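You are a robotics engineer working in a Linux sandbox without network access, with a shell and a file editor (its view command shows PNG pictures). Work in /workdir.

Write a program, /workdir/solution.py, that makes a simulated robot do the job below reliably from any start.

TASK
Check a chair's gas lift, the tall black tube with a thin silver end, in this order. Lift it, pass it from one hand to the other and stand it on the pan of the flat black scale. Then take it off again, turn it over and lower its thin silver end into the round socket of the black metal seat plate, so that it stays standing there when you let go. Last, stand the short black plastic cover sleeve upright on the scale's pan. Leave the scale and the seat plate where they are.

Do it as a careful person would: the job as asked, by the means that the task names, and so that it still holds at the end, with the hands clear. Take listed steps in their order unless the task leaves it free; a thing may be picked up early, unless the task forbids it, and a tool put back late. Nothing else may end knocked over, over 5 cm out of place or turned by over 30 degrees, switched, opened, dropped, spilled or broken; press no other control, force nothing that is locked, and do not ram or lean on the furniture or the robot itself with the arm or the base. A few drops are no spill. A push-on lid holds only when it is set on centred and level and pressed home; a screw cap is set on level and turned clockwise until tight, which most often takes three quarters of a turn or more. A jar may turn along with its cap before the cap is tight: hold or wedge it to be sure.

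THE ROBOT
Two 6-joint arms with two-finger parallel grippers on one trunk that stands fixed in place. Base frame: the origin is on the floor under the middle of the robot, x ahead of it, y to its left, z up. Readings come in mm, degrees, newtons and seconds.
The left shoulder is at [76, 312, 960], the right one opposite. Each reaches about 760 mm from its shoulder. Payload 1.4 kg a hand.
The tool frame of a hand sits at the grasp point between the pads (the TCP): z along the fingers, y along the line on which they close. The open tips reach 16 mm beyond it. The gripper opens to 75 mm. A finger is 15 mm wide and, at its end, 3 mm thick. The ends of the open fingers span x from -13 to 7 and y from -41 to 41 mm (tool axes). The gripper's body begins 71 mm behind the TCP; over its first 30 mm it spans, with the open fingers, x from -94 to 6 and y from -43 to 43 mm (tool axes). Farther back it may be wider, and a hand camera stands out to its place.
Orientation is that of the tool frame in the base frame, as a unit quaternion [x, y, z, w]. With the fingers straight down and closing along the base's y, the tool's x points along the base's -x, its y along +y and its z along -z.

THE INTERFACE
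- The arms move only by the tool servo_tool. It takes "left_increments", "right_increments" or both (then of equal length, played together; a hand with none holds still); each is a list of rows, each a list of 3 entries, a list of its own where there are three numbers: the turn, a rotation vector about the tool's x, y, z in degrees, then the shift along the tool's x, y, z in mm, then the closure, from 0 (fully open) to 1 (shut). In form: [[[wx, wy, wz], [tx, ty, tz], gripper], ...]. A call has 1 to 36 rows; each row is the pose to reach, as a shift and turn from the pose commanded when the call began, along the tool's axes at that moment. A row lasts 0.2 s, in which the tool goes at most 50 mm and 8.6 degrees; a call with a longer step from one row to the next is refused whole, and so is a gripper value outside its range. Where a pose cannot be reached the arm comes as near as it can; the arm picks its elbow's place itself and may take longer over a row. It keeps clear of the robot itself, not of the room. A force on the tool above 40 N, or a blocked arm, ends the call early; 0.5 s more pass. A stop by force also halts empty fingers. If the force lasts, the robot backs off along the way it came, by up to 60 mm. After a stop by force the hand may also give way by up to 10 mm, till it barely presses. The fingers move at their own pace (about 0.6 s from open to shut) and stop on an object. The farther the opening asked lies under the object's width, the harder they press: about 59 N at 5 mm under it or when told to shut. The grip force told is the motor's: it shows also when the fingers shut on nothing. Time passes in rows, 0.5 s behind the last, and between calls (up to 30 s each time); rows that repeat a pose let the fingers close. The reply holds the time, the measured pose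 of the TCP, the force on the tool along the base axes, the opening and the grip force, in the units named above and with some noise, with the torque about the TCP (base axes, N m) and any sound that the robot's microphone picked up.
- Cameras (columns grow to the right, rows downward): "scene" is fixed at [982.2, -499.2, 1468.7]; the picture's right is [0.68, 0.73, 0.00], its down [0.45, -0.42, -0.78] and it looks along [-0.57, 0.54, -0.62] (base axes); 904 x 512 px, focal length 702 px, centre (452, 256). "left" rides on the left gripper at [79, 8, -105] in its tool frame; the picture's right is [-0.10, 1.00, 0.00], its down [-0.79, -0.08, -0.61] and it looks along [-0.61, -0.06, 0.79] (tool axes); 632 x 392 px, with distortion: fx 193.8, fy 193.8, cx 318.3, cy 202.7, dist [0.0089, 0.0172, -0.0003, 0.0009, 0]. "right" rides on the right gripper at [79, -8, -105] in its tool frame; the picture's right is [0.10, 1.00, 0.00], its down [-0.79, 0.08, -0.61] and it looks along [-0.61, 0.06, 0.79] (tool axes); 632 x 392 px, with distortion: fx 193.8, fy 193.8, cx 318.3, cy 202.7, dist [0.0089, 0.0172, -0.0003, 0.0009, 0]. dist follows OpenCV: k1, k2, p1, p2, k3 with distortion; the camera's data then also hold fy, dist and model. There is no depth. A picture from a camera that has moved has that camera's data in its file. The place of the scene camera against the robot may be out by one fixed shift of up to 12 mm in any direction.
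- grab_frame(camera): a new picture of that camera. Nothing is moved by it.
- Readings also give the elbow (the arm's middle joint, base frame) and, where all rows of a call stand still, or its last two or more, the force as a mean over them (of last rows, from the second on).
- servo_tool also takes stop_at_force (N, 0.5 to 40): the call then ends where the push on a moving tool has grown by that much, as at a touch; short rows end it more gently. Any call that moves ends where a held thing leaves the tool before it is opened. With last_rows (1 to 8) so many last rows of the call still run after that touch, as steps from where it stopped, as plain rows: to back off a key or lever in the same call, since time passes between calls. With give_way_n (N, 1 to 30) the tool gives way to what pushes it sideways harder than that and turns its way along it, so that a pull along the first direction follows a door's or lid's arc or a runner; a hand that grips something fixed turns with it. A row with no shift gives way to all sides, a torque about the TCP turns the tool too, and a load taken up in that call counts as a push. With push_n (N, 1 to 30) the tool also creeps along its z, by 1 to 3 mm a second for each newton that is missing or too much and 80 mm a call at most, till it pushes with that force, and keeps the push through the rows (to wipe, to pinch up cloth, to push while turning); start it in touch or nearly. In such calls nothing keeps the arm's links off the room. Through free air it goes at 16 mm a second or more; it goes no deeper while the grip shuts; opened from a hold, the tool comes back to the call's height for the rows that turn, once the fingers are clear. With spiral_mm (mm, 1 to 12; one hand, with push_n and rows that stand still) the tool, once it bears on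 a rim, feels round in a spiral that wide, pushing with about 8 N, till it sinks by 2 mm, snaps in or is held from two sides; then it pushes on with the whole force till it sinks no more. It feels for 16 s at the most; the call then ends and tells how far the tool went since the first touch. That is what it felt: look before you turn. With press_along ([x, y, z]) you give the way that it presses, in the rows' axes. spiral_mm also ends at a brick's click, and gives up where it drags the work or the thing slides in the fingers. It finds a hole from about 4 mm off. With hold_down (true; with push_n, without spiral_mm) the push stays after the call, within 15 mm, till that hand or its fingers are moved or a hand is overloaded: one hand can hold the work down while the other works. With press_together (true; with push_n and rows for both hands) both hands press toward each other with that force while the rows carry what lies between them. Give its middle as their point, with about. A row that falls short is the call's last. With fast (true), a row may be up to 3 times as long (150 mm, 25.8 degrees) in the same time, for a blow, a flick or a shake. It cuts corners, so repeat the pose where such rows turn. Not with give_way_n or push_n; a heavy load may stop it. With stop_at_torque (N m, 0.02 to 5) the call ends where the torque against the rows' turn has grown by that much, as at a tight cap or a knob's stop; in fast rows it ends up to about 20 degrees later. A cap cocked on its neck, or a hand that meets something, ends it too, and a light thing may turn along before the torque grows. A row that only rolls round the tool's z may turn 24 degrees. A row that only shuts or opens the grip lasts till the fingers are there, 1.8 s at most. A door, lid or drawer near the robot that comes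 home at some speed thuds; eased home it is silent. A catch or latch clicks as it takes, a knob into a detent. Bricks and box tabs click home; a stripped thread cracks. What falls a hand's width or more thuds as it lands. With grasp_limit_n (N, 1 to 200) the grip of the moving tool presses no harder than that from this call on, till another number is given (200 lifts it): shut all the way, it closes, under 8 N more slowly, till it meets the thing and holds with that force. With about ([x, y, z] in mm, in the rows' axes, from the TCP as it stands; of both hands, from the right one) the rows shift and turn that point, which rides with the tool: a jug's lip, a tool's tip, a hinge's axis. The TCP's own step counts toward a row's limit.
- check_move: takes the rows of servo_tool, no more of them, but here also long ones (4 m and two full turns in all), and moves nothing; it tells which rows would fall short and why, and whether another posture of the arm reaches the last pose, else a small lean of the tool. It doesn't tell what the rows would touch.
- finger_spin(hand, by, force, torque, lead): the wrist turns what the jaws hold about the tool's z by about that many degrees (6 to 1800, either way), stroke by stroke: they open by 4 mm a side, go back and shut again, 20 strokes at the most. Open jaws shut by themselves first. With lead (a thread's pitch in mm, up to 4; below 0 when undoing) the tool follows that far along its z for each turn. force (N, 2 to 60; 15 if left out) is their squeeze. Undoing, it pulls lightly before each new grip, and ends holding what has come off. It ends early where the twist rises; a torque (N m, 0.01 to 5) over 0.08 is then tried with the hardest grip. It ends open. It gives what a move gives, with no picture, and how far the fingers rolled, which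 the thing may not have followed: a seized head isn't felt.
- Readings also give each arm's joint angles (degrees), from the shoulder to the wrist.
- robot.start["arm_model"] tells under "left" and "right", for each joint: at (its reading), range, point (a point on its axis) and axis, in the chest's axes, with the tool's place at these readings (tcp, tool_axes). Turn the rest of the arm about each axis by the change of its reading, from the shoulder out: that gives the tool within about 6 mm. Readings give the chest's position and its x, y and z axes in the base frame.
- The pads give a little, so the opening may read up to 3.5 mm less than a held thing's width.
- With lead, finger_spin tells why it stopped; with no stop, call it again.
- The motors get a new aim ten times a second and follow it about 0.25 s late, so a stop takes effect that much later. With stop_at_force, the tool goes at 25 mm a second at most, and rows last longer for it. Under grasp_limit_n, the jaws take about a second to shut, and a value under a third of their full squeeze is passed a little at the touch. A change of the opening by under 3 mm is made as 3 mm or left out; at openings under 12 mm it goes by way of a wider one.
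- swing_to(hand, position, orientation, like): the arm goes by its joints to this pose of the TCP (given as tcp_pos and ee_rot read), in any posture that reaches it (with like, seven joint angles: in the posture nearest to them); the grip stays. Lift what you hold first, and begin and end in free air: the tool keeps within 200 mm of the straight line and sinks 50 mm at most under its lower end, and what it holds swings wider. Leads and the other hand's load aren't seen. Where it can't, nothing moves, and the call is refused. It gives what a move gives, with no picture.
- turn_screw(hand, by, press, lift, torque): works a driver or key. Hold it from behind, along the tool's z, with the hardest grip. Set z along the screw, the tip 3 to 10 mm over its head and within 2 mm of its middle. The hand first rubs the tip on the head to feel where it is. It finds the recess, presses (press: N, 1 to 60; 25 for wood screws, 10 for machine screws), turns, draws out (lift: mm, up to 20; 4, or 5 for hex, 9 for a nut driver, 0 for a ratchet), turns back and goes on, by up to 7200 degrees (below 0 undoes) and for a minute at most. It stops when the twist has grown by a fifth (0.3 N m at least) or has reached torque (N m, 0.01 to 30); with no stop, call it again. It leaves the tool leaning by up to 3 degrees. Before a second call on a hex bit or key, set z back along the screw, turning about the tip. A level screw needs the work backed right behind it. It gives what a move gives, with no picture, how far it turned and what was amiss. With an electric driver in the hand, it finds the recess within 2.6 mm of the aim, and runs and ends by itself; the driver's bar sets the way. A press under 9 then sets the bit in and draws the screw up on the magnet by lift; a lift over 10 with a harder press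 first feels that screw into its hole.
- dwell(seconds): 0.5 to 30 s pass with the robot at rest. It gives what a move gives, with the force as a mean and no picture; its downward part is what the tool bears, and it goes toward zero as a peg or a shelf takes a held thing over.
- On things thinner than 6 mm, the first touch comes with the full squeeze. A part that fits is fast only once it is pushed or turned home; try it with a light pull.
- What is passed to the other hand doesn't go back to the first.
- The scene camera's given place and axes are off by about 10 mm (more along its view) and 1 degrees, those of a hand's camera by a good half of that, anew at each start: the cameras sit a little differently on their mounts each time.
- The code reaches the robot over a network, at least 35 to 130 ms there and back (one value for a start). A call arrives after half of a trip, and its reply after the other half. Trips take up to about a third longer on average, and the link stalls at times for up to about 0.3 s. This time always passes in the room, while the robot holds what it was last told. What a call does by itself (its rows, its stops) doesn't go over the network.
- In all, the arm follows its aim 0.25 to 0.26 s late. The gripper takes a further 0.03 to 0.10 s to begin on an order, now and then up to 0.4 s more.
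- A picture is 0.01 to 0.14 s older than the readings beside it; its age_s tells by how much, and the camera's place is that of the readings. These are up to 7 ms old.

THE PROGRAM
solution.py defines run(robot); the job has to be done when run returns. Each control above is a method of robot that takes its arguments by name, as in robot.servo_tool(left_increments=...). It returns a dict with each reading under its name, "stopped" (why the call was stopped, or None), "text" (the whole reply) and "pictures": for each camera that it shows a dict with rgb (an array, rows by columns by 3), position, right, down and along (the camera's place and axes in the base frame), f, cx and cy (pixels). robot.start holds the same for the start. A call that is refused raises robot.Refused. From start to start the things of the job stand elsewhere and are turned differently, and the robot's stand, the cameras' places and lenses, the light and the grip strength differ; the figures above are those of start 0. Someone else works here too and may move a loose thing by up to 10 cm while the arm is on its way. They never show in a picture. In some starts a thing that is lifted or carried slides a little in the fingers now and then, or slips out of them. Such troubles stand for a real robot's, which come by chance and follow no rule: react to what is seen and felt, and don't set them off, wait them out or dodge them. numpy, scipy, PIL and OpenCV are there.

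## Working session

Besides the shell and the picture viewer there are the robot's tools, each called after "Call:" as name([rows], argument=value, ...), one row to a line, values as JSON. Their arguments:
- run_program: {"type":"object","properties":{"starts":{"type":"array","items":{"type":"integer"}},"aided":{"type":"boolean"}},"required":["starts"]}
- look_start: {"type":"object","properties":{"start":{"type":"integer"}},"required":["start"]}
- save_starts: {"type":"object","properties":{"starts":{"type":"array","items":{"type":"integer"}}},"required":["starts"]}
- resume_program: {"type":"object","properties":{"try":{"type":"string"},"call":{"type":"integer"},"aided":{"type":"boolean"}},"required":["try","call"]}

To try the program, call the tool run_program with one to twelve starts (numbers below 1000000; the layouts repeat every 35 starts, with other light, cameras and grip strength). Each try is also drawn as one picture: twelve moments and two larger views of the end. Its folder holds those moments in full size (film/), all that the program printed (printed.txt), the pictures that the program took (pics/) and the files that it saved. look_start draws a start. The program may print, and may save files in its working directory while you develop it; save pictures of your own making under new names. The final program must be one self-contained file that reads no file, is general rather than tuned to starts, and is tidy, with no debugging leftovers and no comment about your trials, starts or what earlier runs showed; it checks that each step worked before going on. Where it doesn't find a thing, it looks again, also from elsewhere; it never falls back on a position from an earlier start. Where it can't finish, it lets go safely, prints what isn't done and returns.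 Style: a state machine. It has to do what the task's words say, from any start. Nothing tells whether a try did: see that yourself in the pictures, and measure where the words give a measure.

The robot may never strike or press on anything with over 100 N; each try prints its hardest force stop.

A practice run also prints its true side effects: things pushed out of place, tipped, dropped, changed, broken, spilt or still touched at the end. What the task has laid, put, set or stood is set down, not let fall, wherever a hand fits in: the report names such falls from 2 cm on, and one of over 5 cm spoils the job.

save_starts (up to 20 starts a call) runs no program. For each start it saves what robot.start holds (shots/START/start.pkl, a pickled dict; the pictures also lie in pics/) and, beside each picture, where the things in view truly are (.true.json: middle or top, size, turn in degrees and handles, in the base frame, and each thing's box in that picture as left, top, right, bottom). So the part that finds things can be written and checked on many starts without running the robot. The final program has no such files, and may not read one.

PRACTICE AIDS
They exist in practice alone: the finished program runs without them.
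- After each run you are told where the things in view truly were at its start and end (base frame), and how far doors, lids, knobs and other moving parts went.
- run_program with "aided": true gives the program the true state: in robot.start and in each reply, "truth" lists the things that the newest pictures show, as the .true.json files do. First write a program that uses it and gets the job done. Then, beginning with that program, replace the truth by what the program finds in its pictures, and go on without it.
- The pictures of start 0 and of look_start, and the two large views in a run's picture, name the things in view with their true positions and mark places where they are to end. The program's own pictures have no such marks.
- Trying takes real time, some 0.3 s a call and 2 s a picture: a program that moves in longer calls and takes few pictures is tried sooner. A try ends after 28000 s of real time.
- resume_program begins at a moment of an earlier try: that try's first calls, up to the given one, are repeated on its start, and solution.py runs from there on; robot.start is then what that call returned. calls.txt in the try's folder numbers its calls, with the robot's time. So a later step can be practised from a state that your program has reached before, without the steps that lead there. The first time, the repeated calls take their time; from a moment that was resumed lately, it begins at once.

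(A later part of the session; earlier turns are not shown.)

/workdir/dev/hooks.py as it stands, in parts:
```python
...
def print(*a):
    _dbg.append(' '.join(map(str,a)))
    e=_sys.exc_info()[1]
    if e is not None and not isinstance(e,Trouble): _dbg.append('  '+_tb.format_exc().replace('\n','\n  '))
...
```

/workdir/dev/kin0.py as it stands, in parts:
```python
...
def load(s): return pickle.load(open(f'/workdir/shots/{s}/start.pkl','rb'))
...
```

```bash
cd /workdir && sed -n 200,520p src/h_job.py
```

```text
            raise Trouble("there is no room to drag the gas lift")
        return sweep[-1, score.argmax()]

    def pan_places(self, shape, spins):
        """Places on the pan, and a cost that grows toward its edge."""
        spots = grid_of(*[np.linspace(-1, 1, 9) * (half - shape.RADIUS - 8) for half in Scale.PAN_SIZE / 2], [0])
        places = [spun(pose(None, apply(self.world.things[Scale].world(), Scale.PAN + spot)), spins) for spot in spots]
        return np.concatenate(places), np.repeat(np.linalg.norm(spots, axis=1) / 5, len(spins))

    def pass_over(self):
        """The left hand holds the lift by its rod low over or near the scale, and the right one takes the tube."""
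        world, giver, taker, lift, grip = self.world, self.left, self.right, self.lift, ROD_UP[0][0]

        def take_over(place, giver_q):
            T = spun(place, SPINS) @ inverse(grip)
            cost = strain(taker, T) - ease(taker, raised(T, -60), (lift.shape, grip))
            return rate(world, taker, way_out(T), cost, gap=OPEN, skip=lift, other_q=giver_q)

        self.park(taker)
        places, cost = self.pan_places(lift.shape, SPINS[::2])
        score = rate(world, taker, [(places @ inverse(grip), (lift.shape, grip))], cost, skip=lift, other_q=self.PARKED)
        spot, options = places[score.argmax(), :3, 3], []
        for rise, nearer in ((65, 0), (105, 0), (65, 50), (85, 110)):
            place = pose(None, spot + rise * UP + nearer * unit((giver.kin.foot - spot) * [1, 1, 0]))
            T = spun(place, SPINS[::3]) @ inverse(lift.local())
            cost = strain(giver, T) + rise / 10 + nearer / 12
            given = rate(world, giver, [(T, giver.carried())] + way_out(T)[1:], cost)
            postures = giver.posture_for(T)[0]
            options += [(easy + take_over(place, q).max(), q) for easy, q in zip(given, postures) if easy > -np.inf]
        best, q = max(options, key=lambda option: option[0], default=(-np.inf, None))
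        if best == -np.inf:
            raise Trouble("the hands find no place to meet")
        self.go(giver, q)
        self.sight(lift, giver)
        self.close_on(taker, lift, grip, SPINS[take_over(lift.world(), giver.q).argmax()])
        giver.load = None
        play({giver: giver.shift_load(0.0), taker: taker.shift_load(1.0)})
        giver.grip(0.0)
        self.passed = True
        giver.line(backed(giver.hand.world(), STANDOFF))
        self.sight(lift, taker, giver)
        return self.decide

    def weigh(self):
        self.park(self.left)
        try:
            lift = self.put(self.right, self.place_for(self.right, *self.pan_places(self.lift.shape, SPINS)))
        except NoPlace:
            return self.lay_down
        self.right.wait(8)
        self.weighed = self.weighed or self.world.on_pan(lift)
        return self.decide

    def free_place(self, arm, stand, taker, grip):
        """A place on the bare table for what an arm holds, where an arm can take it with another grip."""
        world, shape = self.world, arm.load.shape
        spots = world.cells[world.elbow_room(world.cells) > 30][::7 if stand else 2]
        places = np.tile(spun(np.eye(4), SPINS[::3]) if stand else lying(shape, np.arange(0, 360, 7.5)), (len(spots), 1, 1, 1))
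        places[..., :3, 3] += spots[:, None]
        room = world.elbow_room(along(places, shape.BALANCE * np.array([0.1, 0.6, 1.1, 1.55, 2.35])))
        bulk_room = room[..., :4].min(-1)
        cost = np.maximum(100 - bulk_room, 0) / 8 + np.maximum(40 - room[..., 4], 0) / 15
        cost -= 2.0 * world.views["scene"].frames(places[..., :3, 3])
        if stand:
            cost = cost - ease(taker, places @ inverse(grip), (shape, grip)).max(1, keepdims=True)
            return self.place_for(arm, places.reshape(-1, 4, 4), cost.ravel())
        places, cost, held = places[bulk_room > 30], cost[bulk_room > 30], arm.load.local()
        tipped = spun(perched(shape, places, laying_slope(arm)), -np.degrees(np.arctan2(held[2, 1], held[2, 0])))
        laid = np.max([ease(arm, spun(tipped, lean) @ inverse(held), arm.carried()) for lean in LEANS[:3]], axis=0)
        taken = np.max([self.rate_hold(taker, spun(places, lean), shape, grip, cost - laid + abs(lean) / 3)
                        for lean in LEANS[:3]], axis=0)
        keep, cost = np.argsort(-taken)[:1500], laid - taken
        return self.place_for(arm, np.concatenate([spun(tipped[keep], lean) for lean in LEANS]),
                              np.concatenate([cost[keep] + abs(lean) / 3 for lean in LEANS]))

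    def stand_aside(self):
        """Stand the lift where the left hand can take it by the rod."""
        try:
            self.put(self.holder, self.free_place(self.holder, True, self.left, BY_THE_ROD[0][0]))
        except NoPlace:
            return self.lay_down
        return self.decide

    def lay_down(self):
        """Lay the lift on the table, to take it the other way round."""
        grip = min(self.grips_for_the_socket() if self.weighed else ROD_UP, key=lambda g: g[1])[0]
        self.put(self.holder, self.free_place(self.holder, False, self.holder, grip))
        return self.decide

    def insert(self):
        """Lower the rod into the socket, with the left camera watching, and let go; failing that, take a new grip."""
        arm, lift, world = self.right, self.lift, self.world
        self.insertions += 1
        T = spun(world.seat(), SPINS) @ inverse(lift.local())
        stages = [(raised(T, 75), arm.carried())] + way_out(T)
        score = rate(world, arm, stages, strain(arm, T), gap=OPEN, other_q=self.PARKED)
        if not np.isfinite(score).any() or self.insertions % (self.INSERTIONS_PER_GRIP + 1) == 0:
            return self.lay_down
        spin = SPINS[score.argmax()]

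        def goal(tip_height, aside=0.0):
            return shifted(spun(world.seat(tip_height), spin), aside) @ inverse(lift.local())

        points = along(world.seat(Plate.RIM_HEIGHT), np.linspace(30, Lift.LENGTH, 6))
        self.go(arm, arm.posture_for(goal(Plate.RIM_HEIGHT + HOVER))[0])
        self.watch(self.left, points, arm.posture_for(goal(Plate.RIM_HEIGHT))[0])
        self.sight(lift, *self.arms[::-1])
        self.find_socket(goal)
        for _ in range(3):
            arm.line(goal(Plate.FLOOR_HEIGHT - 3), 7.0, free=False)
            play({arm: arm.shift_load(0.0)})
            arm.tremble()
            self.look(*self.arms)
            if np.linalg.norm(world.tip() - Plate.FLOOR_HEIGHT * UP) < 5:
                self.let_go(arm, world.seat(), 1.5)
                return self.decide
            if np.linalg.norm(world.tip()[:2]) > 15:
                break
        raise Trouble("the rod doesn't go home in the socket")

    def find_socket(self, goal, pecks=32):
        """Aim the rod's tip by sight and dip it; where it meets the rim, try again a little to the side.

        A tip that is pressed on the rim slides away from the shoulder, so the aim is a little short."""
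        arm, world = self.right, self.world
        inward = unit((arm.kin.foot - world.seat()[:3, 3]) * [1, 1, 0])

        def postures(*heights):
            return [arm.posture_for(goal(Plate.RIM_HEIGHT + height, aside))[0] for height in heights]

        for peck in range(pecks):
            aside = 0.7 * inward + 0.8 * np.sqrt(peck) * turn_about(2, 137.5 * peck)[:, 0]
            for _ in range(5):
                arm.run_up(*postures(18, 5))
                if np.linalg.norm((world.tip() - aside)[:2]) < 1.5:
                    self.look(*self.arms)
                    if np.linalg.norm((world.tip() - aside)[:2]) < 0.7:
                        break
            arm.go_on(*postures(world.tip()[2] - Plate.RIM_HEIGHT, -11))
            self.look(*self.arms)
            if world.tip()[2] < Plate.RIM_HEIGHT - 4 and np.linalg.norm(world.tip()[:2]) < 6:
                return
        raise Trouble("the rod doesn't find the socket")

    # -- the cover sleeve

    def cover_hold(self):
        """The best way to take the cover sleeve once the lift is in the socket: arm, score, grip, spin."""
        grips = ROUND_THE_COVER + FALLEN_COVER * (not upright(self.cover.world()))
        with self.world.supposing(self.lift, self.world.seat()):
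            holds = [(arm, *self.hold_for(arm, self.cover, grips)) for arm in self.arms]
        return max(holds, key=lambda hold: hold[1])

    def cover_spot(self):
        """The point on which the cover sleeve stands or lies."""
        T = self.cover.world()
        return T[:3, 3] if upright(T) else apply(T, Cover.BALANCE * UP) - Cover.RADIUS * UP

    def rake_way(self):
        """A lying sleeve goes straight only along or across its axis: the one of those ways that leads most inward."""
        ways = turn_about(2, [0, 90, 180, 270]) @ unit(self.cover.world()[:3, 2] * [1, 1, 0])
        return ways[(ways @ (self.right.kin.foot - self.cover_spot())).argmax()]

    def hook_for(self, grip):
        """The lift's pose, from the cover sleeve's spot, with the rod leaning into it or, if it lies, behind it."""
        arm, spot, stands = self.right, self.cover_spot(), upright(self.cover.world())
        outward, load = unit((spot - arm.kin.foot) * [1, 1, 0]), (self.lift.shape, grip)
        catch, slant = ((Cover.LENGTH - 20) * UP, 1 / 6) if stands else (Cover.RADIUS * UP - 66 * self.rake_way(), 1 / 2)
        leans = np.arange(0, 37, 3)
        tips = [pose(rot(lean * np.cross(outward, UP)), catch + slant * lean * outward) for lean in leans]
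        hooks = np.concatenate([spun(tip @ pose(None, Lift.LENGTH * UP) @ HEAD_DOWN, SPINS) for tip in tips])
        T = pose(None, spot) @ hooks @ inverse(grip)
        cost = np.repeat(leans / 2, len(SPINS)) + strain(arm, T)
        score = rate(self.world, arm, [(T, load), (raised(T, HOVER), load)], cost, skip=self.cover, other_q=self.PARKED)
        return hooks[score.argmax()] if np.isfinite(score).any() and self.fetches < self.MOST_FETCHES else None

    def nearer_spot(self, hook):
        """A spot on the bare table to which the cover sleeve can be drawn, and where it is easy to take."""
        world, start, stands, need = self.world, self.cover_spot(), upright(self.cover.world()), Cover.RADIUS + 8
        world.map_table(world.views["scene"])
        if stands:
            spots = world.cells[np.linalg.norm(world.cells - start, axis=1) < 220][::3]
        else:
            spots = start + np.arange(45, 100, 10)[:, None] * self.rake_way()
        spots = spots[(world.elbow_room(spots) > need * stands) & (world.off_flats((spots + start) / 2) > need)]
        if len(spots) == 0:
            return None
        shifts = np.array([pose(None, spot) for spot in spots])
        drawn = rate(world, self.right, [(shifts @ hook @ inverse(self.lift.local()), self.right.carried())],
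                     np.linalg.norm(spots - start, axis=1) / 25, skip=self.cover, other_q=self.PARKED)
        if not stands:
            return spots[np.isfinite(drawn)][-1] if np.isfinite(drawn).any() else None
        places, cost = (shifts[:, None] @ spun(np.eye(4), SPINS)).reshape(-1, 4, 4), np.repeat(-drawn, len(SPINS))
        with world.supposing(self.lift, world.seat()):
            score = np.max([self.rate_hold(arm, places, self.cover.shape, COVER_GRIP, cost) for arm in self.arms], axis=0)
        return places[score.argmax(), :3, 3] if np.isfinite(score).any() else None

    def fetch_cover(self):
        """Where the cover sleeve is too far off for a sure grip, catch it with the rod and draw it nearer."""
        arm, world, lift = self.right, self.world, self.lift
        hook = self.hook_for(lift.local()) if self.cover_hold()[1] < SURE_HOLD else None
        end = None if hook is None else self.nearer_spot(hook)
        if end is None:
            return self.insert
        self.fetches += 1

        def goal(spot, rise=0.0):
            return shifted(hook, spot + rise * UP) @ inverse(lift.local())

        start = self.cover_spot()
        self.go(arm, arm.posture_for(goal(start, HOVER + 15))[0])
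        self.watch(self.left, along(shifted(hook, start), np.linspace(130, 330, 5)), arm.posture_for(goal(start))[0])
        for rise in (HOVER - 12, 0.0):
            self.sight(lift, arm, self.left)
            arm.line(goal(self.cover_spot(), rise), 8.0, free=rise > 0)
        self.look(*self.arms)
        miss = apply(lift.world(), Lift.LENGTH * UP) - apply(shifted(hook, self.cover_spot()), Lift.LENGTH * UP)
        if miss[2] > 12 or np.linalg.norm(miss[:2]) > 30:
            raise Trouble("the rod hasn't caught the cover sleeve")
        self.park(self.left)
        arm.line(goal(end + 10 * unit(end - start)), 8.0)
        arm.line(goal(end), 6.0)
        arm.line(goal(end, HOVER + 15), 10.0)
        self.sight(world.rest(self.cover.shape, shifted(self.cover.world(), end - self.cover_spot()), 10), arm)
        return self.decide

    def take_cover(self):
        arm, _, grip, spin = self.cover_hold()
        if grip is None:
            return self.unseat
        self.take(arm, self.cover, grip, spin)
        return self.decide

    def unseat(self):
        """No hand reaches the cover sleeve, so take the lift out of the socket again to fetch it."""
        _, grip, spin = self.hold_for(self.right, self.lift, [way for way in ROD_DOWN if self.hook_for(way[0]) is not None])
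        if grip is None:
            raise Trouble("the cover sleeve is out of reach")
        self.take(self.right, self.lift, grip, spin)
        return self.decide

    def stand_cover(self):
        try:
            self.put(self.holder, self.place_for(self.holder, *self.pan_places(self.cover.shape, SPINS)))
        except NoPlace:
            return self.lay_cover_down
        self.covered = True
        return self.decide

    def lay_cover_down(self):
        """This grip can't stand the cover sleeve up, so lay it where it can be taken with a better one."""
        arm = self.holder
        for taker, grip in ((arm, COVER_GRIP), (arm.other, COVER_GRIP), (arm, grip_of(44, 0, -2)),
                            (arm, grip_of(22, 0, -2, True))):
            with suppress(NoPlace):
                self.put(arm, self.free_place(arm, False, taker, grip))
                return self.decide
        raise Trouble("there is no room to lay the cover sleeve down")

    # -- the end, and trouble

    def inspect(self):
        """With the hands clear, see that both things still stand where they should."""
        for arm in self.arms:
            self.park(arm)
        self.look(*self.arms)
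        for arm, body in ((self.right, self.lift), (self.left, self.cover)):
            if not self.world.confirms(body):
                self.watch(arm, along(body.world(), np.linspace(0.3, 1.5, 4) * body.shape.BALANCE), arm.other.q)
                self.sight(body, arm)
                self.park(arm)
        return None if self.world.in_socket() and self.world.on_pan(self.cover) else self.decide

    def recover(self):
        """Let things come to rest, free the hands and see how things stand."""
        self.left.wait(5)
        for arm in self.arms:
            if arm.load is not None and not arm.holds():
                self.world.forget(arm.load)
                arm.load, arm.bearing = None, 0.0
        for arm in sorted(self.arms, key=lambda a: a.load is not None):
            if arm.load is not None:
                arm.bear_again()
            elif arm.closure:
                arm.grip(0.0)
            if self.world.missing() or clearance(self.world, arm, arm.q) < 25:
                self.draw_back(arm)
        self.look(*self.arms)
        return self.decide if self.holder is None else self.check_load

    def check_load(self):
        """See how a load is held; one that stayed standing while the fingers slid up it is let go there."""
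        arm, body = self.holder, self.holder.load
        self.look(*self.arms)
        T, foot = levelled(body.shape, body.world())
        rise = foot[2] - self.world.ground(body.shape, foot[None])[0]
        if self.world.confirms(body) and body.world()[2, 2] > 0.98 and rise < 12:
            self.set_down(arm, raised(T, -rise))
        return self.decide

    def give_up(self):
        """Set down what is held, take the hands away and tell what is left to do."""
        arm = self.holder
        if arm is not None:
            with suppress(*self.mishaps):
                grip = arm.load.local()
                self.put(arm, self.free_place(arm, arm.load.shape.LENGTH < 100, arm, grip))
        if self.holder is not None:
            with suppress(*self.mishaps):
                self.touch_down(arm, arm.load.world(), np.arange(15, 400, 15))
            self.world.forget(arm.load)
            arm.load, arm.bearing = None, 0.0
        for arm in self.arms:
            with suppress(*self.mishaps):
                arm.grip(0.0)
                self.draw_back(arm)
                self.park(arm)
        steps = {"passing the gas lift from hand to hand": self.passed, "standing it on the scale": self.weighed,
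                 "standing it in the socket": self.seated, "standing the cover sleeve on the scale": self.covered}
        print("Not done:", "; ".join(step for step, done in steps.items() if not done) or "the last check")
```

```bash
cd /workdir && cat dev/mont.py | head -40; cd runs/049_start285/pics && python3 - <<'E'
import cv2, numpy as np, glob
fs=sorted(glob.glob('*_scene.png'))
print([f[:3] for f in fs][:60])
sel=[f for f in fs if int(f[:3]) in (0,32,38,46,49,54,61)]+[f for f in fs if int(f[:3])>61][:5]
ims=[]
for f in sel:
    im=cv2.resize(cv2.imread(f),(452,256)); cv2.putText(im,f[:3],(5,20),0,0.7,(0,255,255),2); ims.append(im)
while len(ims)%3: ims.append(ims[0]*0)
cv2.imwrite('/tmp/m.png',np.vstack([np.hstack(ims[i:i+3]) for i in range(0,len(ims),3)]))
E
```

```text
import sys,cv2,numpy as np,glob
run=sys.argv[1]; names=sys.argv[2:]
ims=[]
for n in names:
    f=glob.glob(f'/workdir/runs/{run}/pics/{n}_*.png')[0]
    im=cv2.resize(cv2.imread(f),(480,290),interpolation=cv2.INTER_AREA)
    cv2.putText(im,f.split('/')[-1][:-4],(3,16),0,0.6,(0,255,255),2); ims.append(im)
while len(ims)%3: ims.append(0*ims[0])
cv2.imwrite('/tmp/m.png',np.vstack([np.hstack(ims[i:i+3]) for i in range(0,len(ims),3)]))
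['000', '001', '002', '003', '006', '009', '014', '018', '023', '026', '029', '032', '038', '046', '049', '054', '061', '067', '073', '079', '085', '091', '097', '101', '104', '110', '116', '122', '128', '134', '140', '146', '151', '155', '158', '163', '169', '174', '179', '184', '189', '194', '199', '203', '206', '211', '216', '221', '226', '231', '236', '241', '246', '249', '255', '258', '261', '263', '266', '271']
```

View /tmp/m.png

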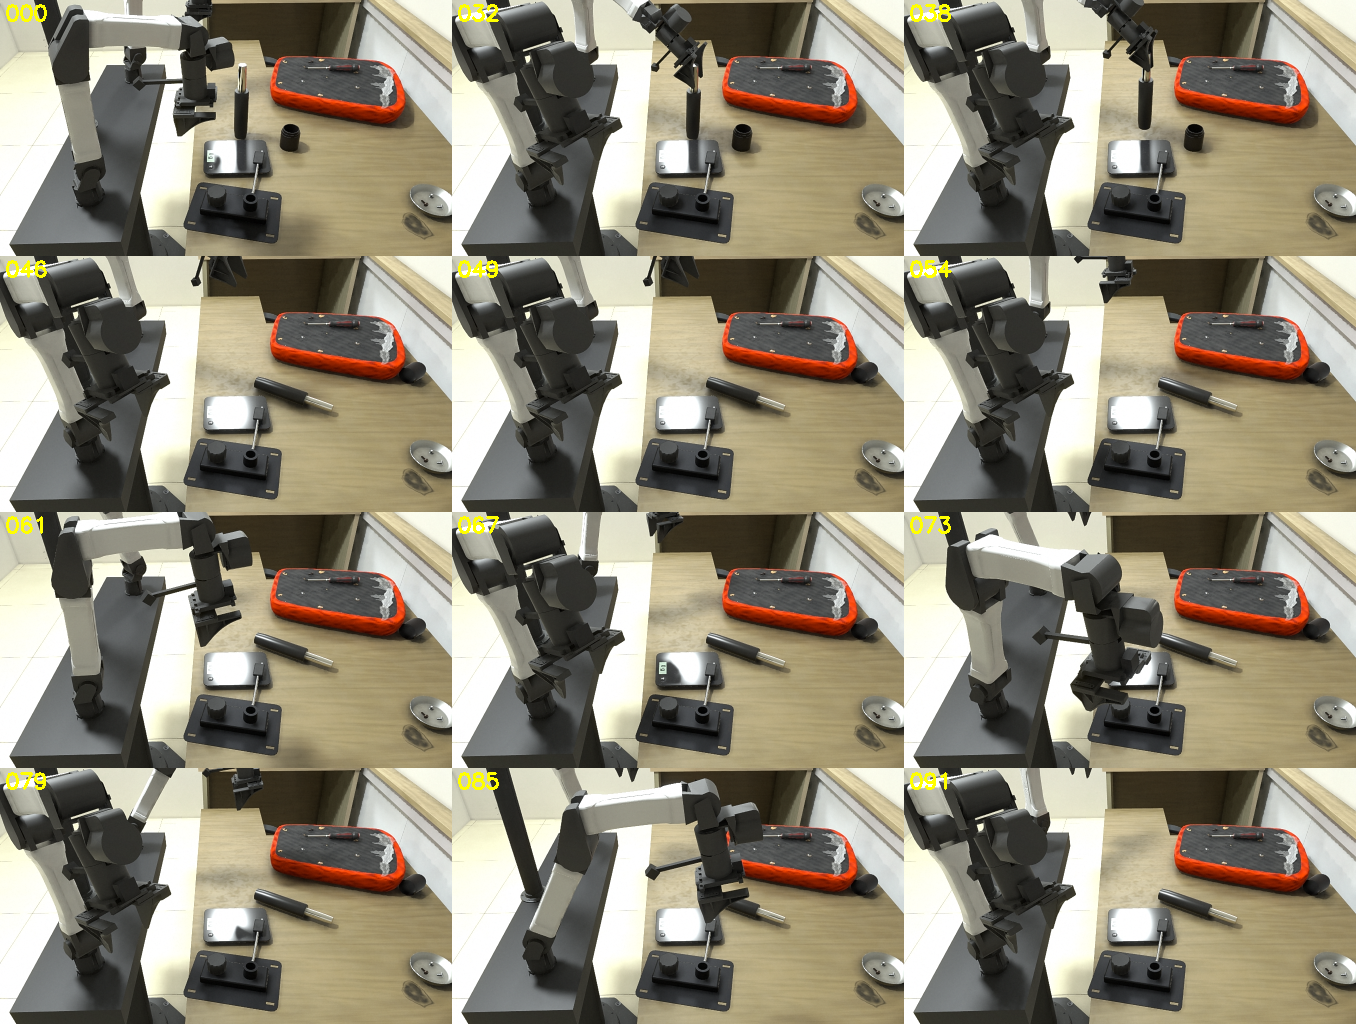

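```bash
cd /workdir && cat runs/049_start285/printed.txt | head -5; awk '$2>900 && $2<1000' runs/049_start285/calls.txt | head -5; cd runs/049_start285/pics && python3 - <<'E'
import cv2, numpy as np, glob, json
fs=sorted(glob.glob('*_right.png'))
out=[]
for f in fs:
    j=json.load(open(f[:-4]+'.json'))
    out.append((f[:3],np.round(j['position']).astype(int).tolist()))
print([o for o in out if o[1][0]>520])
print(j.keys())
E
```

```text
Trouble in pass_over: stopped in row 5 (left hand): the held thing left the tool; the commanded pose is now the measured one
Trouble in search: the cover sleeve isn't to be found
Trouble in search: the cover sleeve isn't to be found
Trouble in search: the cover sleeve isn't to be found
Trouble in take_cover: the cover sleeve isn't seen where it should be
361 901.2 s servo_tool
362 901.2 s grab_frame
363 901.3 s grab_frame
364 904.3 s servo_tool
365 906.7 s servo_tool
[('539', [678, -577, 869]), ('543', [676, -589, 849]), ('548', [674, -594, 822]), ('553', [675, -594, 823]), ('556', [675, -594, 823]), ('559', [664, -588, 860]), ('563', [667, -589, 839]), ('568', [672, -592, 822]), ('573', [672, -593, 824]), ('576', [672, -593, 824]), ('579', [668, -588, 868]), ('583', [672, -591, 852]), ('588', [674, -596, 821]), ('593', [675, -597, 823]), ('596', [675, -597, 823]), ('599', [669, -584, 862]), ('603', [665, -596, 842]), ('608', [672, -596, 823]), ('613', [672, -597, 825]), ('616', [672, -597, 824]), ('619', [667, -590, 868]), ('623', [666, -592, 844]), ('628', [673, -593, 823]), ('633', [673, -593, 824]), ('636', [674, -593, 824]), ('639', [669, -586, 878]), ('643', [674, -590, 850]), ('648', [674, -596, 822]), ('653', [675, -596, 824]), ('656', [675, -596, 824]), ('660', [659, -595, 860]), ('664', [663, -591, 836]), ('669', [672, -591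, 824]), ('674', [672, -591, 825]), ('677', [672, -591, 825]), ('680', [665, -592, 867]), ('683', [665, -592, 868]), ('687', [670, -588, 854]), ('690', [670, -588, 854]), ('695', [675, -591, 822]), ('700', [676, -591, 824]), ('703', [676, -591, 824])]
dict_keys(['position', 'right', 'down', 'along', 'f', 'cx', 'cy', 'fy', 'dist', 'model', 'age_s'])
```

View /workdir/runs/049_start274/film.png

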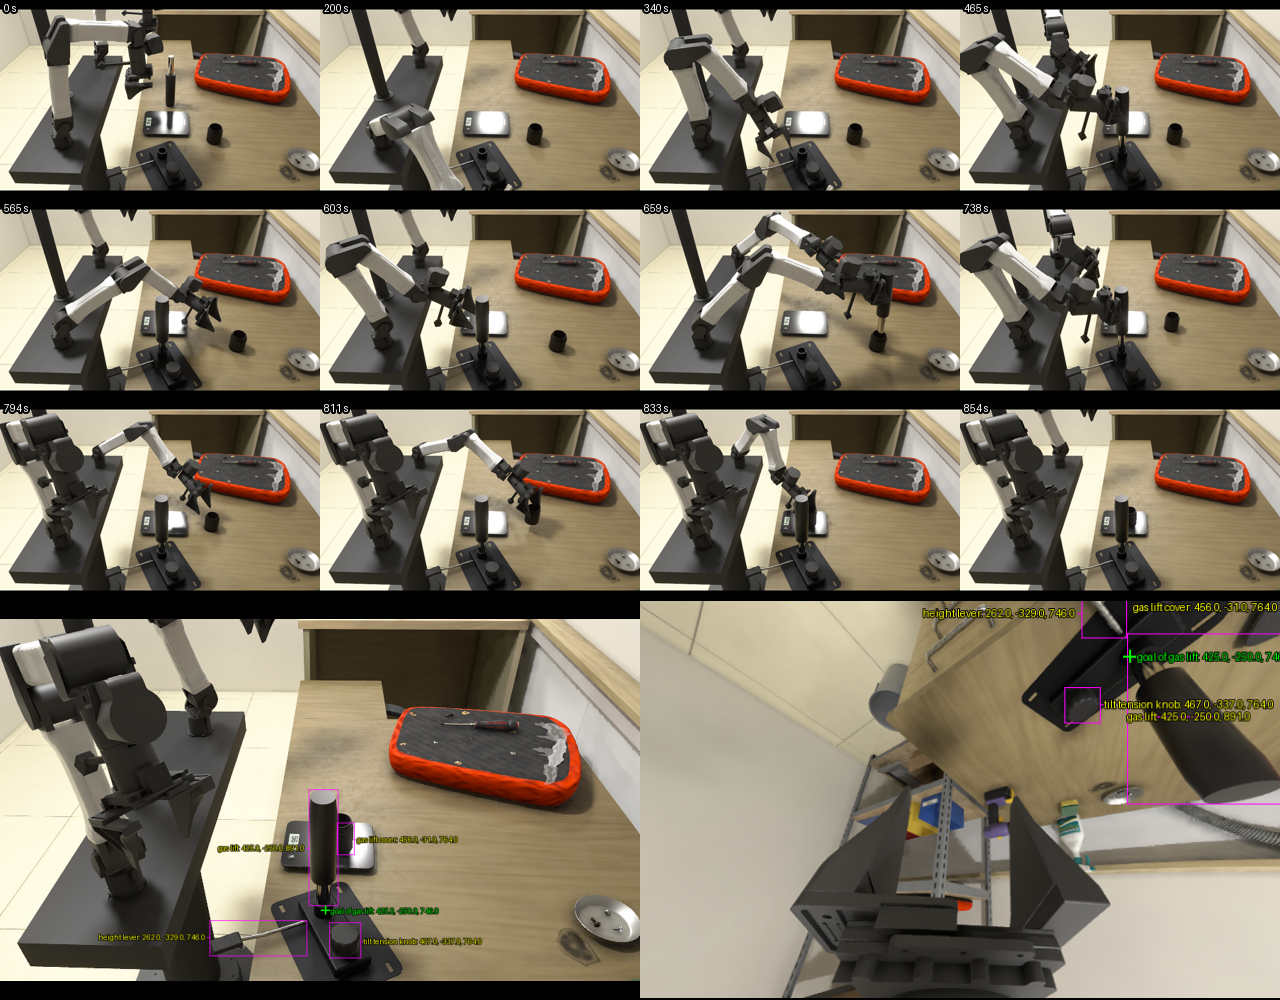

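```bash
cd /workdir && cat src/e_world.py
```

```text
# ---------------------------------------------------------------- what stands where

AREA = (220, 988, -768, 640)
POLE = np.array([[0, 0, 860, 0, 0, 1600, 35.0]])
HALF_TURN, HEAD_DOWN = pose(rot([0, 0, 180])), pose(rot([180, 0, 0]))
NO_CAPSULES = np.zeros((0, 7))
PLAIN, LIKELY, PLUMB = 0.62, 0.45, np.cos(np.radians(8))
PROPPED = ((6.0, 120), (14.0, 30))      # slopes of a lift that leans on a flat thing, and how near to one it then is


def spun(place, spins):
    """A place turned about its own z axis by each of some angles."""
    S = np.tile(np.eye(4), np.shape(spins) + (1, 1))
    S[..., :3, :3] = turn_about(2, spins)
    return place @ S


def lying(shape, headings):
    """Poses of a round thing on its side, with its balance point over the origin."""
    return spun(pose(None, shape.RADIUS * UP), headings) @ pose(rot([0, 90, 0])) @ pose(None, -shape.BALANCE * UP)


def perched(shape, places, slope):
    """Poses of a lying thing, tipped by some degrees so that it rests on the rim of one end."""
    middle, a = pose(None, shape.BALANCE * UP), np.radians(abs(slope))
    tipped = places @ middle @ pose(rot([0, slope, 0])) @ inverse(middle)
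    return raised(tipped, shape.BALANCE * np.sin(a) - shape.RADIUS * (1 - np.cos(a)))


def other_way_round(shape, T):
    """The pose that looks most like T: a flat thing half turned, a round one end for end."""
    return T @ HALF_TURN if shape.slab is not None else T @ pose(None, 2 * shape.MIDDLE * UP) @ HEAD_DOWN


def upright(T):
    return bool(abs(T[2, 2]) > 0.9)


def levelled(shape, T):
    """The nearest pose in which a thing truly stands or lies, and the point that it is turned about."""
    if upright(T):
        return turned(T, align(T[:3, 2], UP * np.sign(T[2, 2])), T[:3, 3]), T[:3, 3]
    middle = apply(T, shape.BALANCE * UP)
    return turned(T, align(T[:3, 2], T[:3, 2] * [1, 1, 0]), middle), middle


def along(T, heights):
    """Points on the axis of a thing at poses T."""
    return T[..., None, :3, 3] + np.asarray(heights, float)[:, None] * T[..., None, :3, 2]


def height_of(grip):
    """How far up its axis a thing is held."""
    return inverse(grip)[2, 3]


def slide_of(grip, mm):
    """A held thing may slide along the pads and swivel between them, but hardly anything else."""
    tight = min(mm, 4)
    return spread(mm, 0.12 * tight, 0.5 * mm, 0.08 * tight, 0.5 * mm, 0.1 * tight, about=-grip[:3, 3])


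def unsure(body):
    return np.abs(body.root).max() > 3


def room_in(cells):
    """For a map of free cells, padded by one all round, the mm from each to the nearest that isn't free."""
    return 10 * cv2.distanceTransform(np.pad(cv2.medianBlur(cells.astype(np.uint8), 3), 1), cv2.DIST_L2, 5) - 5


def parts_of(sightings, shape):
    return [Sighting(s.view, Node(np.eye(4), parent=s.body, shape=shape), s.others) for s in sightings]


class World:
    """The cameras and the things, kept up to date by fitting their outlines to pictures."""

    SHAPES = (Plate(), Scale(), Lift(), Cover())

    def __init__(self, robot, arms):
        self.robot, self.arms = robot, arms
        self.scene = Node(camera_pose(robot.start["pictures"]["scene"]), spread(10, 10, 10, 0.7, 0.7, 0.7))
        self.chest = Node(np.eye(4), shape=Chest())
        self.things, self.views, self.sightings, self.ruled_out, self.before = {}, {}, [], {}, None
        xs, ys = np.arange(AREA[0], AREA[1], 10), np.arange(AREA[2], AREA[3], 10)
        self.cells = grid_of(xs, ys, [TABLE])
        self.bare = np.zeros((len(ys), len(xs)), bool)
        self.bare_room = self.known_room = room_in(self.bare)

    def rest(self, shape, T, mm):
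        """Note that a thing rests at about this pose."""
        self.things[type(shape)] = Node(T, self.play_of(shape, T, mm), shape=shape)
        return self.things[type(shape)]

    @contextmanager
    def supposing(self, body, T):
        """Plan as if a thing rested at another pose."""
        self.rest(body.shape, T, 1)
        try:
            yield
        finally:
            self.things[type(body.shape)] = body

    def forget(self, body):
        """Note that a thing has left the hand, or doesn't rest where it was taken to; it may have fallen."""
        del self.things[type(body.shape)]
        spots = [apply(body.world(), body.shape.BALANCE * UP)] if body.parent is None else []
        self.ruled_out[body.shape] = self.ruled_out.get(body.shape, []) + spots

    def missing(self):
        return [shape for shape in self.SHAPES if type(shape) not in self.things]

    def play_of(self, shape, T, mm):
        """The ways in which a thing that rests at T may be off."""
        if shape.slab is not None:
            return spread(mm, mm, 0, 0, 0, mm / 2.5)
        if upright(T):
            lean = 0.7 * mm * (T[2, 2] < 0)
            return spread(mm, mm, 0, lean, lean, 0, about=shape.LENGTH * T[:3, 2])
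        propped = mm * self.propped(shape, T)
        return spread(mm, mm, propped, propped / 2, propped / 2, mm / 2, about=shape.BALANCE * T[:3, 2])

    def loosen(self, body, mm):
        """Allow that a thing, at rest or held, has moved by some mm since it was seen."""
        body.commit(self.play_of(body.shape, body.local(), mm) if body.parent is None else slide_of(body.local(), mm))

    def propped(self, shape, T):
        """Whether a fallen thing lies partly on a flat one."""
        return self.off_flats(along(T, np.linspace(0, 1.7, 6) * shape.BALANCE)).min() < 0

    def bulk(self, but=None):
        return np.concatenate([NO_CAPSULES] + [moved_capsules(body.world(), body.shape.capsules)
                                               for body in self.things.values() if body is not but])

    def beside(self, kind, points):
        """How far points lie outside a flat thing's footprint."""
        if kind not in self.things:
            return np.full(len(points), np.inf)
        body = self.things[kind]
        return (np.abs(apply(inverse(body.world()), points)[:, :2]) - body.shape.slab[:2]).max(1)

    def off_flats(self, points):
        return np.minimum(self.beside(Scale, points), self.beside(Plate, points))

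    def seat(self, tip_height=Plate.FLOOR_HEIGHT):
        """The lift's pose head down over the socket, with its tip at a height over the table."""
        return pose(None, apply(self.things[Plate].world(), Plate.SOCKET) + (tip_height + Lift.LENGTH) * UP) @ HEAD_DOWN

    def tip(self):
        """Where the lift's tip is, from the point of the table under the socket."""
        return apply(self.things[Lift].world(), Lift.LENGTH * UP) - apply(self.things[Plate].world(), Plate.SOCKET)

    def in_socket(self):
        return self.things[Lift].parent is None and np.linalg.norm(self.tip() - Plate.FLOOR_HEIGHT * UP) < 8

    def on_pan(self, body):
        T = inverse(self.things[Scale].world()) @ body.world()
        inside = np.abs(T[:3, 3] - Scale.PAN) < np.r_[Scale.PAN_SIZE / 2 - body.shape.RADIUS + 3, 5]
        return body.parent is None and T[2, 2] > PLUMB and inside.all()

    # -- pictures

    def view(self, camera, picture=None):
        """A picture, new unless one is given, with what the robot itself hides of it."""
        picture = picture or self.robot.grab_frame(camera=camera)["pictures"][camera]
        blockers = [POLE]
        for arm in self.arms.values():
            capsules = arm.capsules(arm.q) + [0, 0, 0, 0, 0, 0, 5]
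            blockers.append(capsules[arm.LINKS] if arm.name == camera else capsules)
        view = View(picture, self.scene if camera == "scene" else self.arms[camera].mount, np.concatenate(blockers))
        if camera != "scene":
            fingers, to_camera = Fingers(self.arms[camera].gap), inverse(view.node.local())
            for part in fingers.sides(fingers.BULK) + [fingers.BODY]:
                hull = cv2.convexHull(np.clip(view.pixels(apply(to_camera, part)), -2000, 2000).astype(np.int32))
                cv2.fillConvexPoly(view.clear, hull, 0)
                cv2.polylines(view.clear, [hull], True, 0, 5)
        return view

    def register_scene(self):
        """Pin the scene camera to the robot's own beam."""
        self.views = {"scene": self.view("scene")}
        sightings = [Sighting(self.views["scene"], self.chest)]
        search(sightings, [self.scene])
        refine(sightings, [self.scene])
        self.scene.commit(spread(3, 3, 3, 0.2, 0.2, 0.2))

    def calibrate_mount(self, arm, pictures):
        """Find a camera on its mount from its open fingers; gives how well they fit."""
        fingers = Node(np.eye(4), parent=arm.hand, shape=Fingers(arm.gap))
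        sightings = [Sighting(View(picture, arm.mount), fingers) for picture in pictures]
        arm.mount.reset(arm.nominal_mount, arm.mount.root)
        search(sightings, [arm.mount], ((4, 1.0), (2, 0.5), (2, 0.25), (2, 0.1)), 6000)
        refine(sightings, [arm.mount])
        arm.sample_view = self.view(arm.name, pictures[-1])
        return max(hits / count for hits, count, _ in (s.support() for s in sightings))

    def look(self, *cameras):
        """Take pictures and bring the hands and the things into line with them; gives what has been moved."""
        for arm in self.arms.values():
            if arm.load is not None:
                self.loosen(arm.load, min(0.3 + np.abs(arm.q - arm.seen_at).max() / 3, 4))
            arm.before_looking()
        self.views = {camera: self.view(camera) for camera in ("scene",) + cameras}
        moved = self.follow_up([self.views["scene"]])
        self.fit()
        more = self.follow_up(list(self.views.values())) if cameras else []
        if self.reconsider() or more:
            self.fit()
        return moved + more

    def sightings_of(self, body, views=None):
        others = [b for b in self.things.values() if type(b.shape) is not type(body.shape)]
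        return [Sighting(view, body, others) for view in views or self.views.values()]

    def with_ends(self, body, views=None):
        """The sightings of a thing; of a lift that doesn't stand on its foot, those of its ends too."""
        sightings, up = self.sightings_of(body, views), body.world()[2, 2]
        ends = [Rod()] * int(up < 0.9) + [Foot()] * int(up < -0.7) if isinstance(body.shape, Lift) else []
        return sightings + [part for end in ends for part in parts_of(sightings, end)]

    def fit(self):
        bodies = list(self.things.values())
        self.sightings = [s for body in bodies for s in self.with_ends(body)]
        self.sightings = [s for s in self.sightings + self.sightings_of(self.chest, [self.views["scene"]]) if s.trace() > 6]
        loose = [body for body in bodies if body.parent is None and unsure(body)]
        for body in loose:
            search([s for s in self.sightings if s.body is body and s.view.node is self.scene], [body])
        unplaced = [arm.hand for arm in self.arms.values()]
        for arm in sorted(self.arms.values(), key=lambda a: a.load is not None):
            unplaced.remove(arm.hand)
            own = [s for s in self.sightings if (s.body.rides_on(arm.hand) or s.view.node.rides_on(arm.hand))
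                   and not any(s.body.rides_on(hand) for hand in unplaced)]
            if own:
                anchors = [s for s in self.sightings if s.body in loose and s.view.node is self.scene]
                search_twice(own + anchors, [arm.hand] + loose + [body for body in bodies if body is arm.load])
        for body in loose:
            search([s for s in self.sightings if s.body is body], [body])
        refine(self.sightings, [self.scene] + [arm.hand for arm in self.arms.values()] + bodies)
        self.scene.commit(spread(0.3, 0.3, 0.3, 0.02, 0.02, 0.02))
        for arm in self.arms.values():
            arm.after_looking()
        for body in bodies:
            self.loosen(body, 0.4 if body.parent is None else 0.1)

    def shown(self, body, view):
        """The share of a thing's outline that a picture bears out; None where too little of it should show."""
        hits, count, lost = support(self.sightings_of(body, [view]))
        return hits / (count - 0.7 * lost) if count - 0.7 * lost > 25 else None

    def confirms(self, body, camera=None, share=0.55):
        """Whether one of the last pictures, or a camera's, clearly shows the thing where it is taken to be."""
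        return any((self.shown(body, view) or 0) > share for name, view in self.views.items() if camera in (None, name))

    def denials(self, body, views):
        """The pictures that should show a resting thing, unless any of them does."""
        shares = {view: share for view in views if (share := self.shown(body, view)) is not None}
        astray = body.parent is None and max(shares.values(), default=1) < (0.35 if body.shape.slab is None else 0.65)
        return list(shares) if astray else []

    def follow_up(self, views):
        """Find again what none of the pictures shows in its place; gives what has been moved."""
        moved = []
        for body in list(self.things.values()):
            T, shape = body.world(), body.shape
            if T[2, 2] > -0.9 and not unsure(body) and (denials := self.denials(body, views)):
                places = [self.find(shape, view, apply(T, shape.BALANCE * UP), not upright(T))[1] for view in denials]
                fit, place = max(((self.rating(Node(P, shape=shape), views), P) for P in places), key=lambda f: f[0])
                if fit > max(0.5, self.rating(body, views) + 0.2):
                    moved.append(self.rest(shape, place, 4).shape)
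        return moved

    def other_grips(self, arm):
        """The ways in which a load may have slid in the fingers, each fitted to the pictures.

        Where the pictures or the opening speak against its grip, it may be held anywhere along its length;
        so may the cover sleeve at any time, as the rings at its top look like its foot."""
        body, grip = arm.load, arm.load.local()
        seeds, rivals = [grip], []
        if isinstance(body.shape, Cover) or not (self.confirms(body, share=0.4) and body.shape.fills(arm.gap, height_of(grip))):
            plumb = arm.hand.world()[2, :3] * [1, 0, 1] * np.sign(body.world()[2, 2])
            hanging = turned(grip, align(grip[:3, 2], plumb), np.zeros(3))
            heights = [h for h in np.arange(body.shape.LENGTH + 10, 0, -20) if body.shape.fills(arm.gap, h)]
            seeds += [T @ pose(None, (height_of(T) - h) * UP) for T in (grip, hanging) for h in heights]
        for seed in seeds:
            rivals.append(Node(seed, slide_of(seed, 16), arm.hand, body.shape))
            search(self.sightings_of(rivals[-1]), rivals[-1:], WIDE_SEARCH)
            refine(self.sightings_of(rivals[-1]), rivals[-1:])
        return rivals

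    def leaning(self, body):
        """For a thing that stands on the scale: a leaning pose that fits the pictures much better, or None."""
        if body.parent is not None or not upright(body.world()) or self.beside(Scale, body.world()[None, :3, 3]) > 0:
            return None
        rival = Node(body.local(), spread(9, 9, 6, 9, 9, 0, about=body.shape.MIDDLE * UP), shape=body.shape)
        search_twice(self.sightings_of(rival), [rival])
        gain = merit(self.sightings_of(rival)) - merit(self.sightings_of(body))
        return rival if gain > 20 and rival.local()[2, 2] < PLUMB else None

    def reconsider(self):
        """Try whether a load has slid far in the fingers, a flat thing lies the other way round or the sleeve leans."""
        contests = [(arm.load, self.other_grips(arm)) for arm in self.arms.values() if arm.load is not None]
        contests += [(body, [Node(other_way_round(body.shape, body.local()), shape=body.shape)])
                     for body in self.things.values() if body.shape.slab is not None]
        if Cover in self.things and (rival := self.leaning(self.things[Cover])) is not None:
            contests.append((self.things[Cover], [rival]))
        changed = False
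        for body, rivals in contests:
            rival = max(rivals, key=lambda node: merit(self.sightings_of(node)))
            if merit(self.sightings_of(rival)) > merit(self.sightings_of(body)) + 8:
                body.reset(rival.local(), body.root if body.parent is None else slide_of(rival.local(), 2))
                changed = True
        return changed

    def swap_ends(self):
        """The tube of a lying or held lift looks alike both ways round; gives whether the rod shows at its other end."""
        body = self.things.get(Lift)
        if body is None or (body.parent is None and upright(body.world())):
            return False
        T = other_way_round(body.shape, body.local())
        tubes = [self.sightings_of(node) for node in (body, Node(T, None, body.parent, body.shape))]
        own, other = (merit(tube + parts_of(tube, Rod())) for tube in tubes)
        swap = other > max(own, 0) + 12
        if swap:
            body.reset(T, self.play_of(body.shape, T, 3) if body.parent is None else slide_of(T, 3))
        return swap

    # -- searching

    def rating(self, body, views):
        """The share of an outline that lies on edges; less where little of it shows or it isn't black."""
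        hits, count, _ = support(self.with_ends(body, views))
        dark = 1.0 if isinstance(body.shape, Scale) else min(1.0, 0.3 + max(blackness(view, body) for view in views))
        return hits / (count + 25) * dark

    def plausibility(self, shape, T):
        """A thing is likelier on the bare table, less likely in another, where it was ruled out or nothing changed."""
        middle, points = apply(T, shape.BALANCE * UP), apply(T, shape.black)
        marks = -0.12 * min(2, sum(np.linalg.norm(middle - spot) < 40 for spot in self.ruled_out.get(shape, [])))
        if shape.slab is None:
            others = self.bulk(self.things.get(type(shape)))
            marks -= 0.2 * (capsule_distance(moved_capsules(T, shape.capsules), others).min() < -18)
            if self.before is not None:
                known = self.elbow_room(points, clutter_only=True) > 0
                marks += np.mean(np.where(known, 0.15, -0.12) * (self.off_flats(points) > 12))
                marks -= 0.5 * max(self.unchanged(points[points[:, 2] < TABLE + 80], others).mean() - 0.4, 0)
        return marks

    def unchanged(self, points, blockers):
        """Which points the scene camera shows no darker than it did before the work began."""
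        now = self.views["scene"]
        seen = now.sees(points, blockers) & self.before.sees(points) & (self.off_flats(points) > 20)
        index = now.index(now.project(points))
        return seen & (now.grey[index] > 0.8 * self.before.grey[index])

    def ground(self, shape, spots):
        """The heights at which a thing could rest at spots; nan where another is in the way."""
        if shape.slab is not None:
            return np.where(self.beside(Plate if isinstance(shape, Scale) else Scale, spots) > 70, TABLE, np.nan)
        heights = TABLE + Scale.HEIGHT * (self.beside(Scale, spots) < 0)
        return np.where(self.beside(Plate, spots) > (10 if isinstance(shape, Cover) else -45), heights, np.nan)

    def find(self, shape, view, near=None, fallen=False):
        """Search for a thing, all over or near a point; gives how well the best place fits, and its pose."""
        area = AREA if near is None else (near[0] - 128, near[0] + 127, near[1] - 128, near[1] + 127)
        two_ways, headings = shape.slab is not None or fallen, np.arange(0, 180, 8)
        rests = lying(shape, headings) if fallen else spun(np.eye(4), np.arange(0, 180 if two_ways else 1, 6))
        found = scan(view, shape, rests, area, lambda spots: self.ground(shape, spots))
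        for slope, within in PROPPED * (fallen and isinstance(shape, Lift)):
            tipped = np.concatenate([perched(shape, rests, slope), perched(shape, rests, -slope)])
            found += scan(view, shape, tipped, area, lambda spots: np.where(self.off_flats(spots) < within, TABLE, np.nan), 5)
        fits = [(0.0, np.eye(4))]
        for T in found:
            for start in (T, other_way_round(shape, T))[:1 + two_ways]:
                body = Node(start, np.c_[self.play_of(shape, start, 9), spread(0, 0, 3, 0, 0, 0)], shape=shape)
                sighting = self.sightings_of(body, [view])
                if fallen:
                    search(sighting, [body], tries=800)
                refine(sighting, [body], (6, 4, 2))
                place = raised(body.world(), -3 * body.z[-1])
                if fallen and not self.propped(shape, place):
                    place, point = levelled(shape, place)
                    place = raised(place, TABLE + shape.RADIUS - point[2])
                fits.append((self.rating(body, [view]) + self.plausibility(shape, place), place))
        return max(fits, key=lambda fit: fit[0])

    def seek(self, shape, view):
        """Search a picture for a thing that may stand, lie or sit in the socket."""
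        fits = [self.find(shape, view)]
        if isinstance(shape, Lift) and Plate in self.things:
            fits.append((self.rating(Node(self.seat(), shape=shape), [view]), self.seat()))
        if shape.slab is None and shape in self.ruled_out and max(fit for fit, _ in fits) < 0.75:
            fits.append(self.find(shape, view, fallen=True))
        return max(fits, key=lambda fit: fit[0])

    def adopt(self, shape, guesses):
        """Take a thing to be at one of some (fit, pose): of those that fit best, the one on which the pictures agree."""
        best = max(fit for fit, _ in guesses)
        places = [T for fit, T in guesses if fit > best - 0.1]
        places += [other_way_round(shape, T) for T in places if not upright(T)]
        bodies = [Node(T, self.play_of(shape, T, mm), shape=shape) for T in places for mm in ([6] if upright(T) else [8, 18])]
        for body in bodies:
            search(self.sightings_of(body), [body], WIDE_SEARCH, 6000)
            refine(self.with_ends(body), [body], (4, 3, 2))
        T = max(bodies, key=lambda body: merit(self.with_ends(body))).world()
        self.rest(shape, T, 10 if upright(T) else 4)

    # -- the table

    def map_table(self, view):
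        """Note the cells that a picture shows to be bare table: those that look like most of it."""
        beside = self.off_flats(self.cells)
        seen = view.sees(self.cells, self.bulk() + [0, 0, 0, 0, 0, 0, 3]) & (beside > 0)
        seen &= apply(inverse(self.things[Scale].world()), self.cells)[:, 1] > -Scale.slab[1]
        near = seen & (beside < 150)
        if near.sum() > 80:
            colours = np.log(cv2.blur(view.rgb, (3, 3))[view.index(view.project(self.cells))] + 8.0)
            off = colours - np.median(colours[near], axis=0)
            bright = off.mean(1)
            alike = (np.abs(bright + 0.1) < 0.45) & (np.abs(off - bright[:, None]).max(1) < 0.08)
            self.bare |= (seen & alike).reshape(self.bare.shape)
            taken = (beside < 30) | (capsule_distance(np.c_[self.cells, self.cells, 0 * beside], self.bulk()) < 35)
            self.bare_room, self.known_room = room_in(self.bare), room_in(self.bare | taken.reshape(self.bare.shape))

    def remember_scene(self):
        """Keep the scene camera's picture, without the things in it, as the background of later searches."""
        self.before = self.views["scene"]
        self.before.blockers = np.r_[self.before.blockers, self.bulk() + [0, 0, 0, 0, 0, 0, 6]]

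    def elbow_room(self, points, clutter_only=False):
        """How far points lie from all that isn't known to be bare table, or only from what is wholly unknown."""
        room = self.known_room if clutter_only else self.bare_room
        index = np.rint((points[..., :2] - self.cells[0, :2]) / 10).astype(int) + 1
        index = np.clip(index, 0, np.array(room.shape[::-1]) - 1)
        return room[index[..., 1], index[..., 0]]
```

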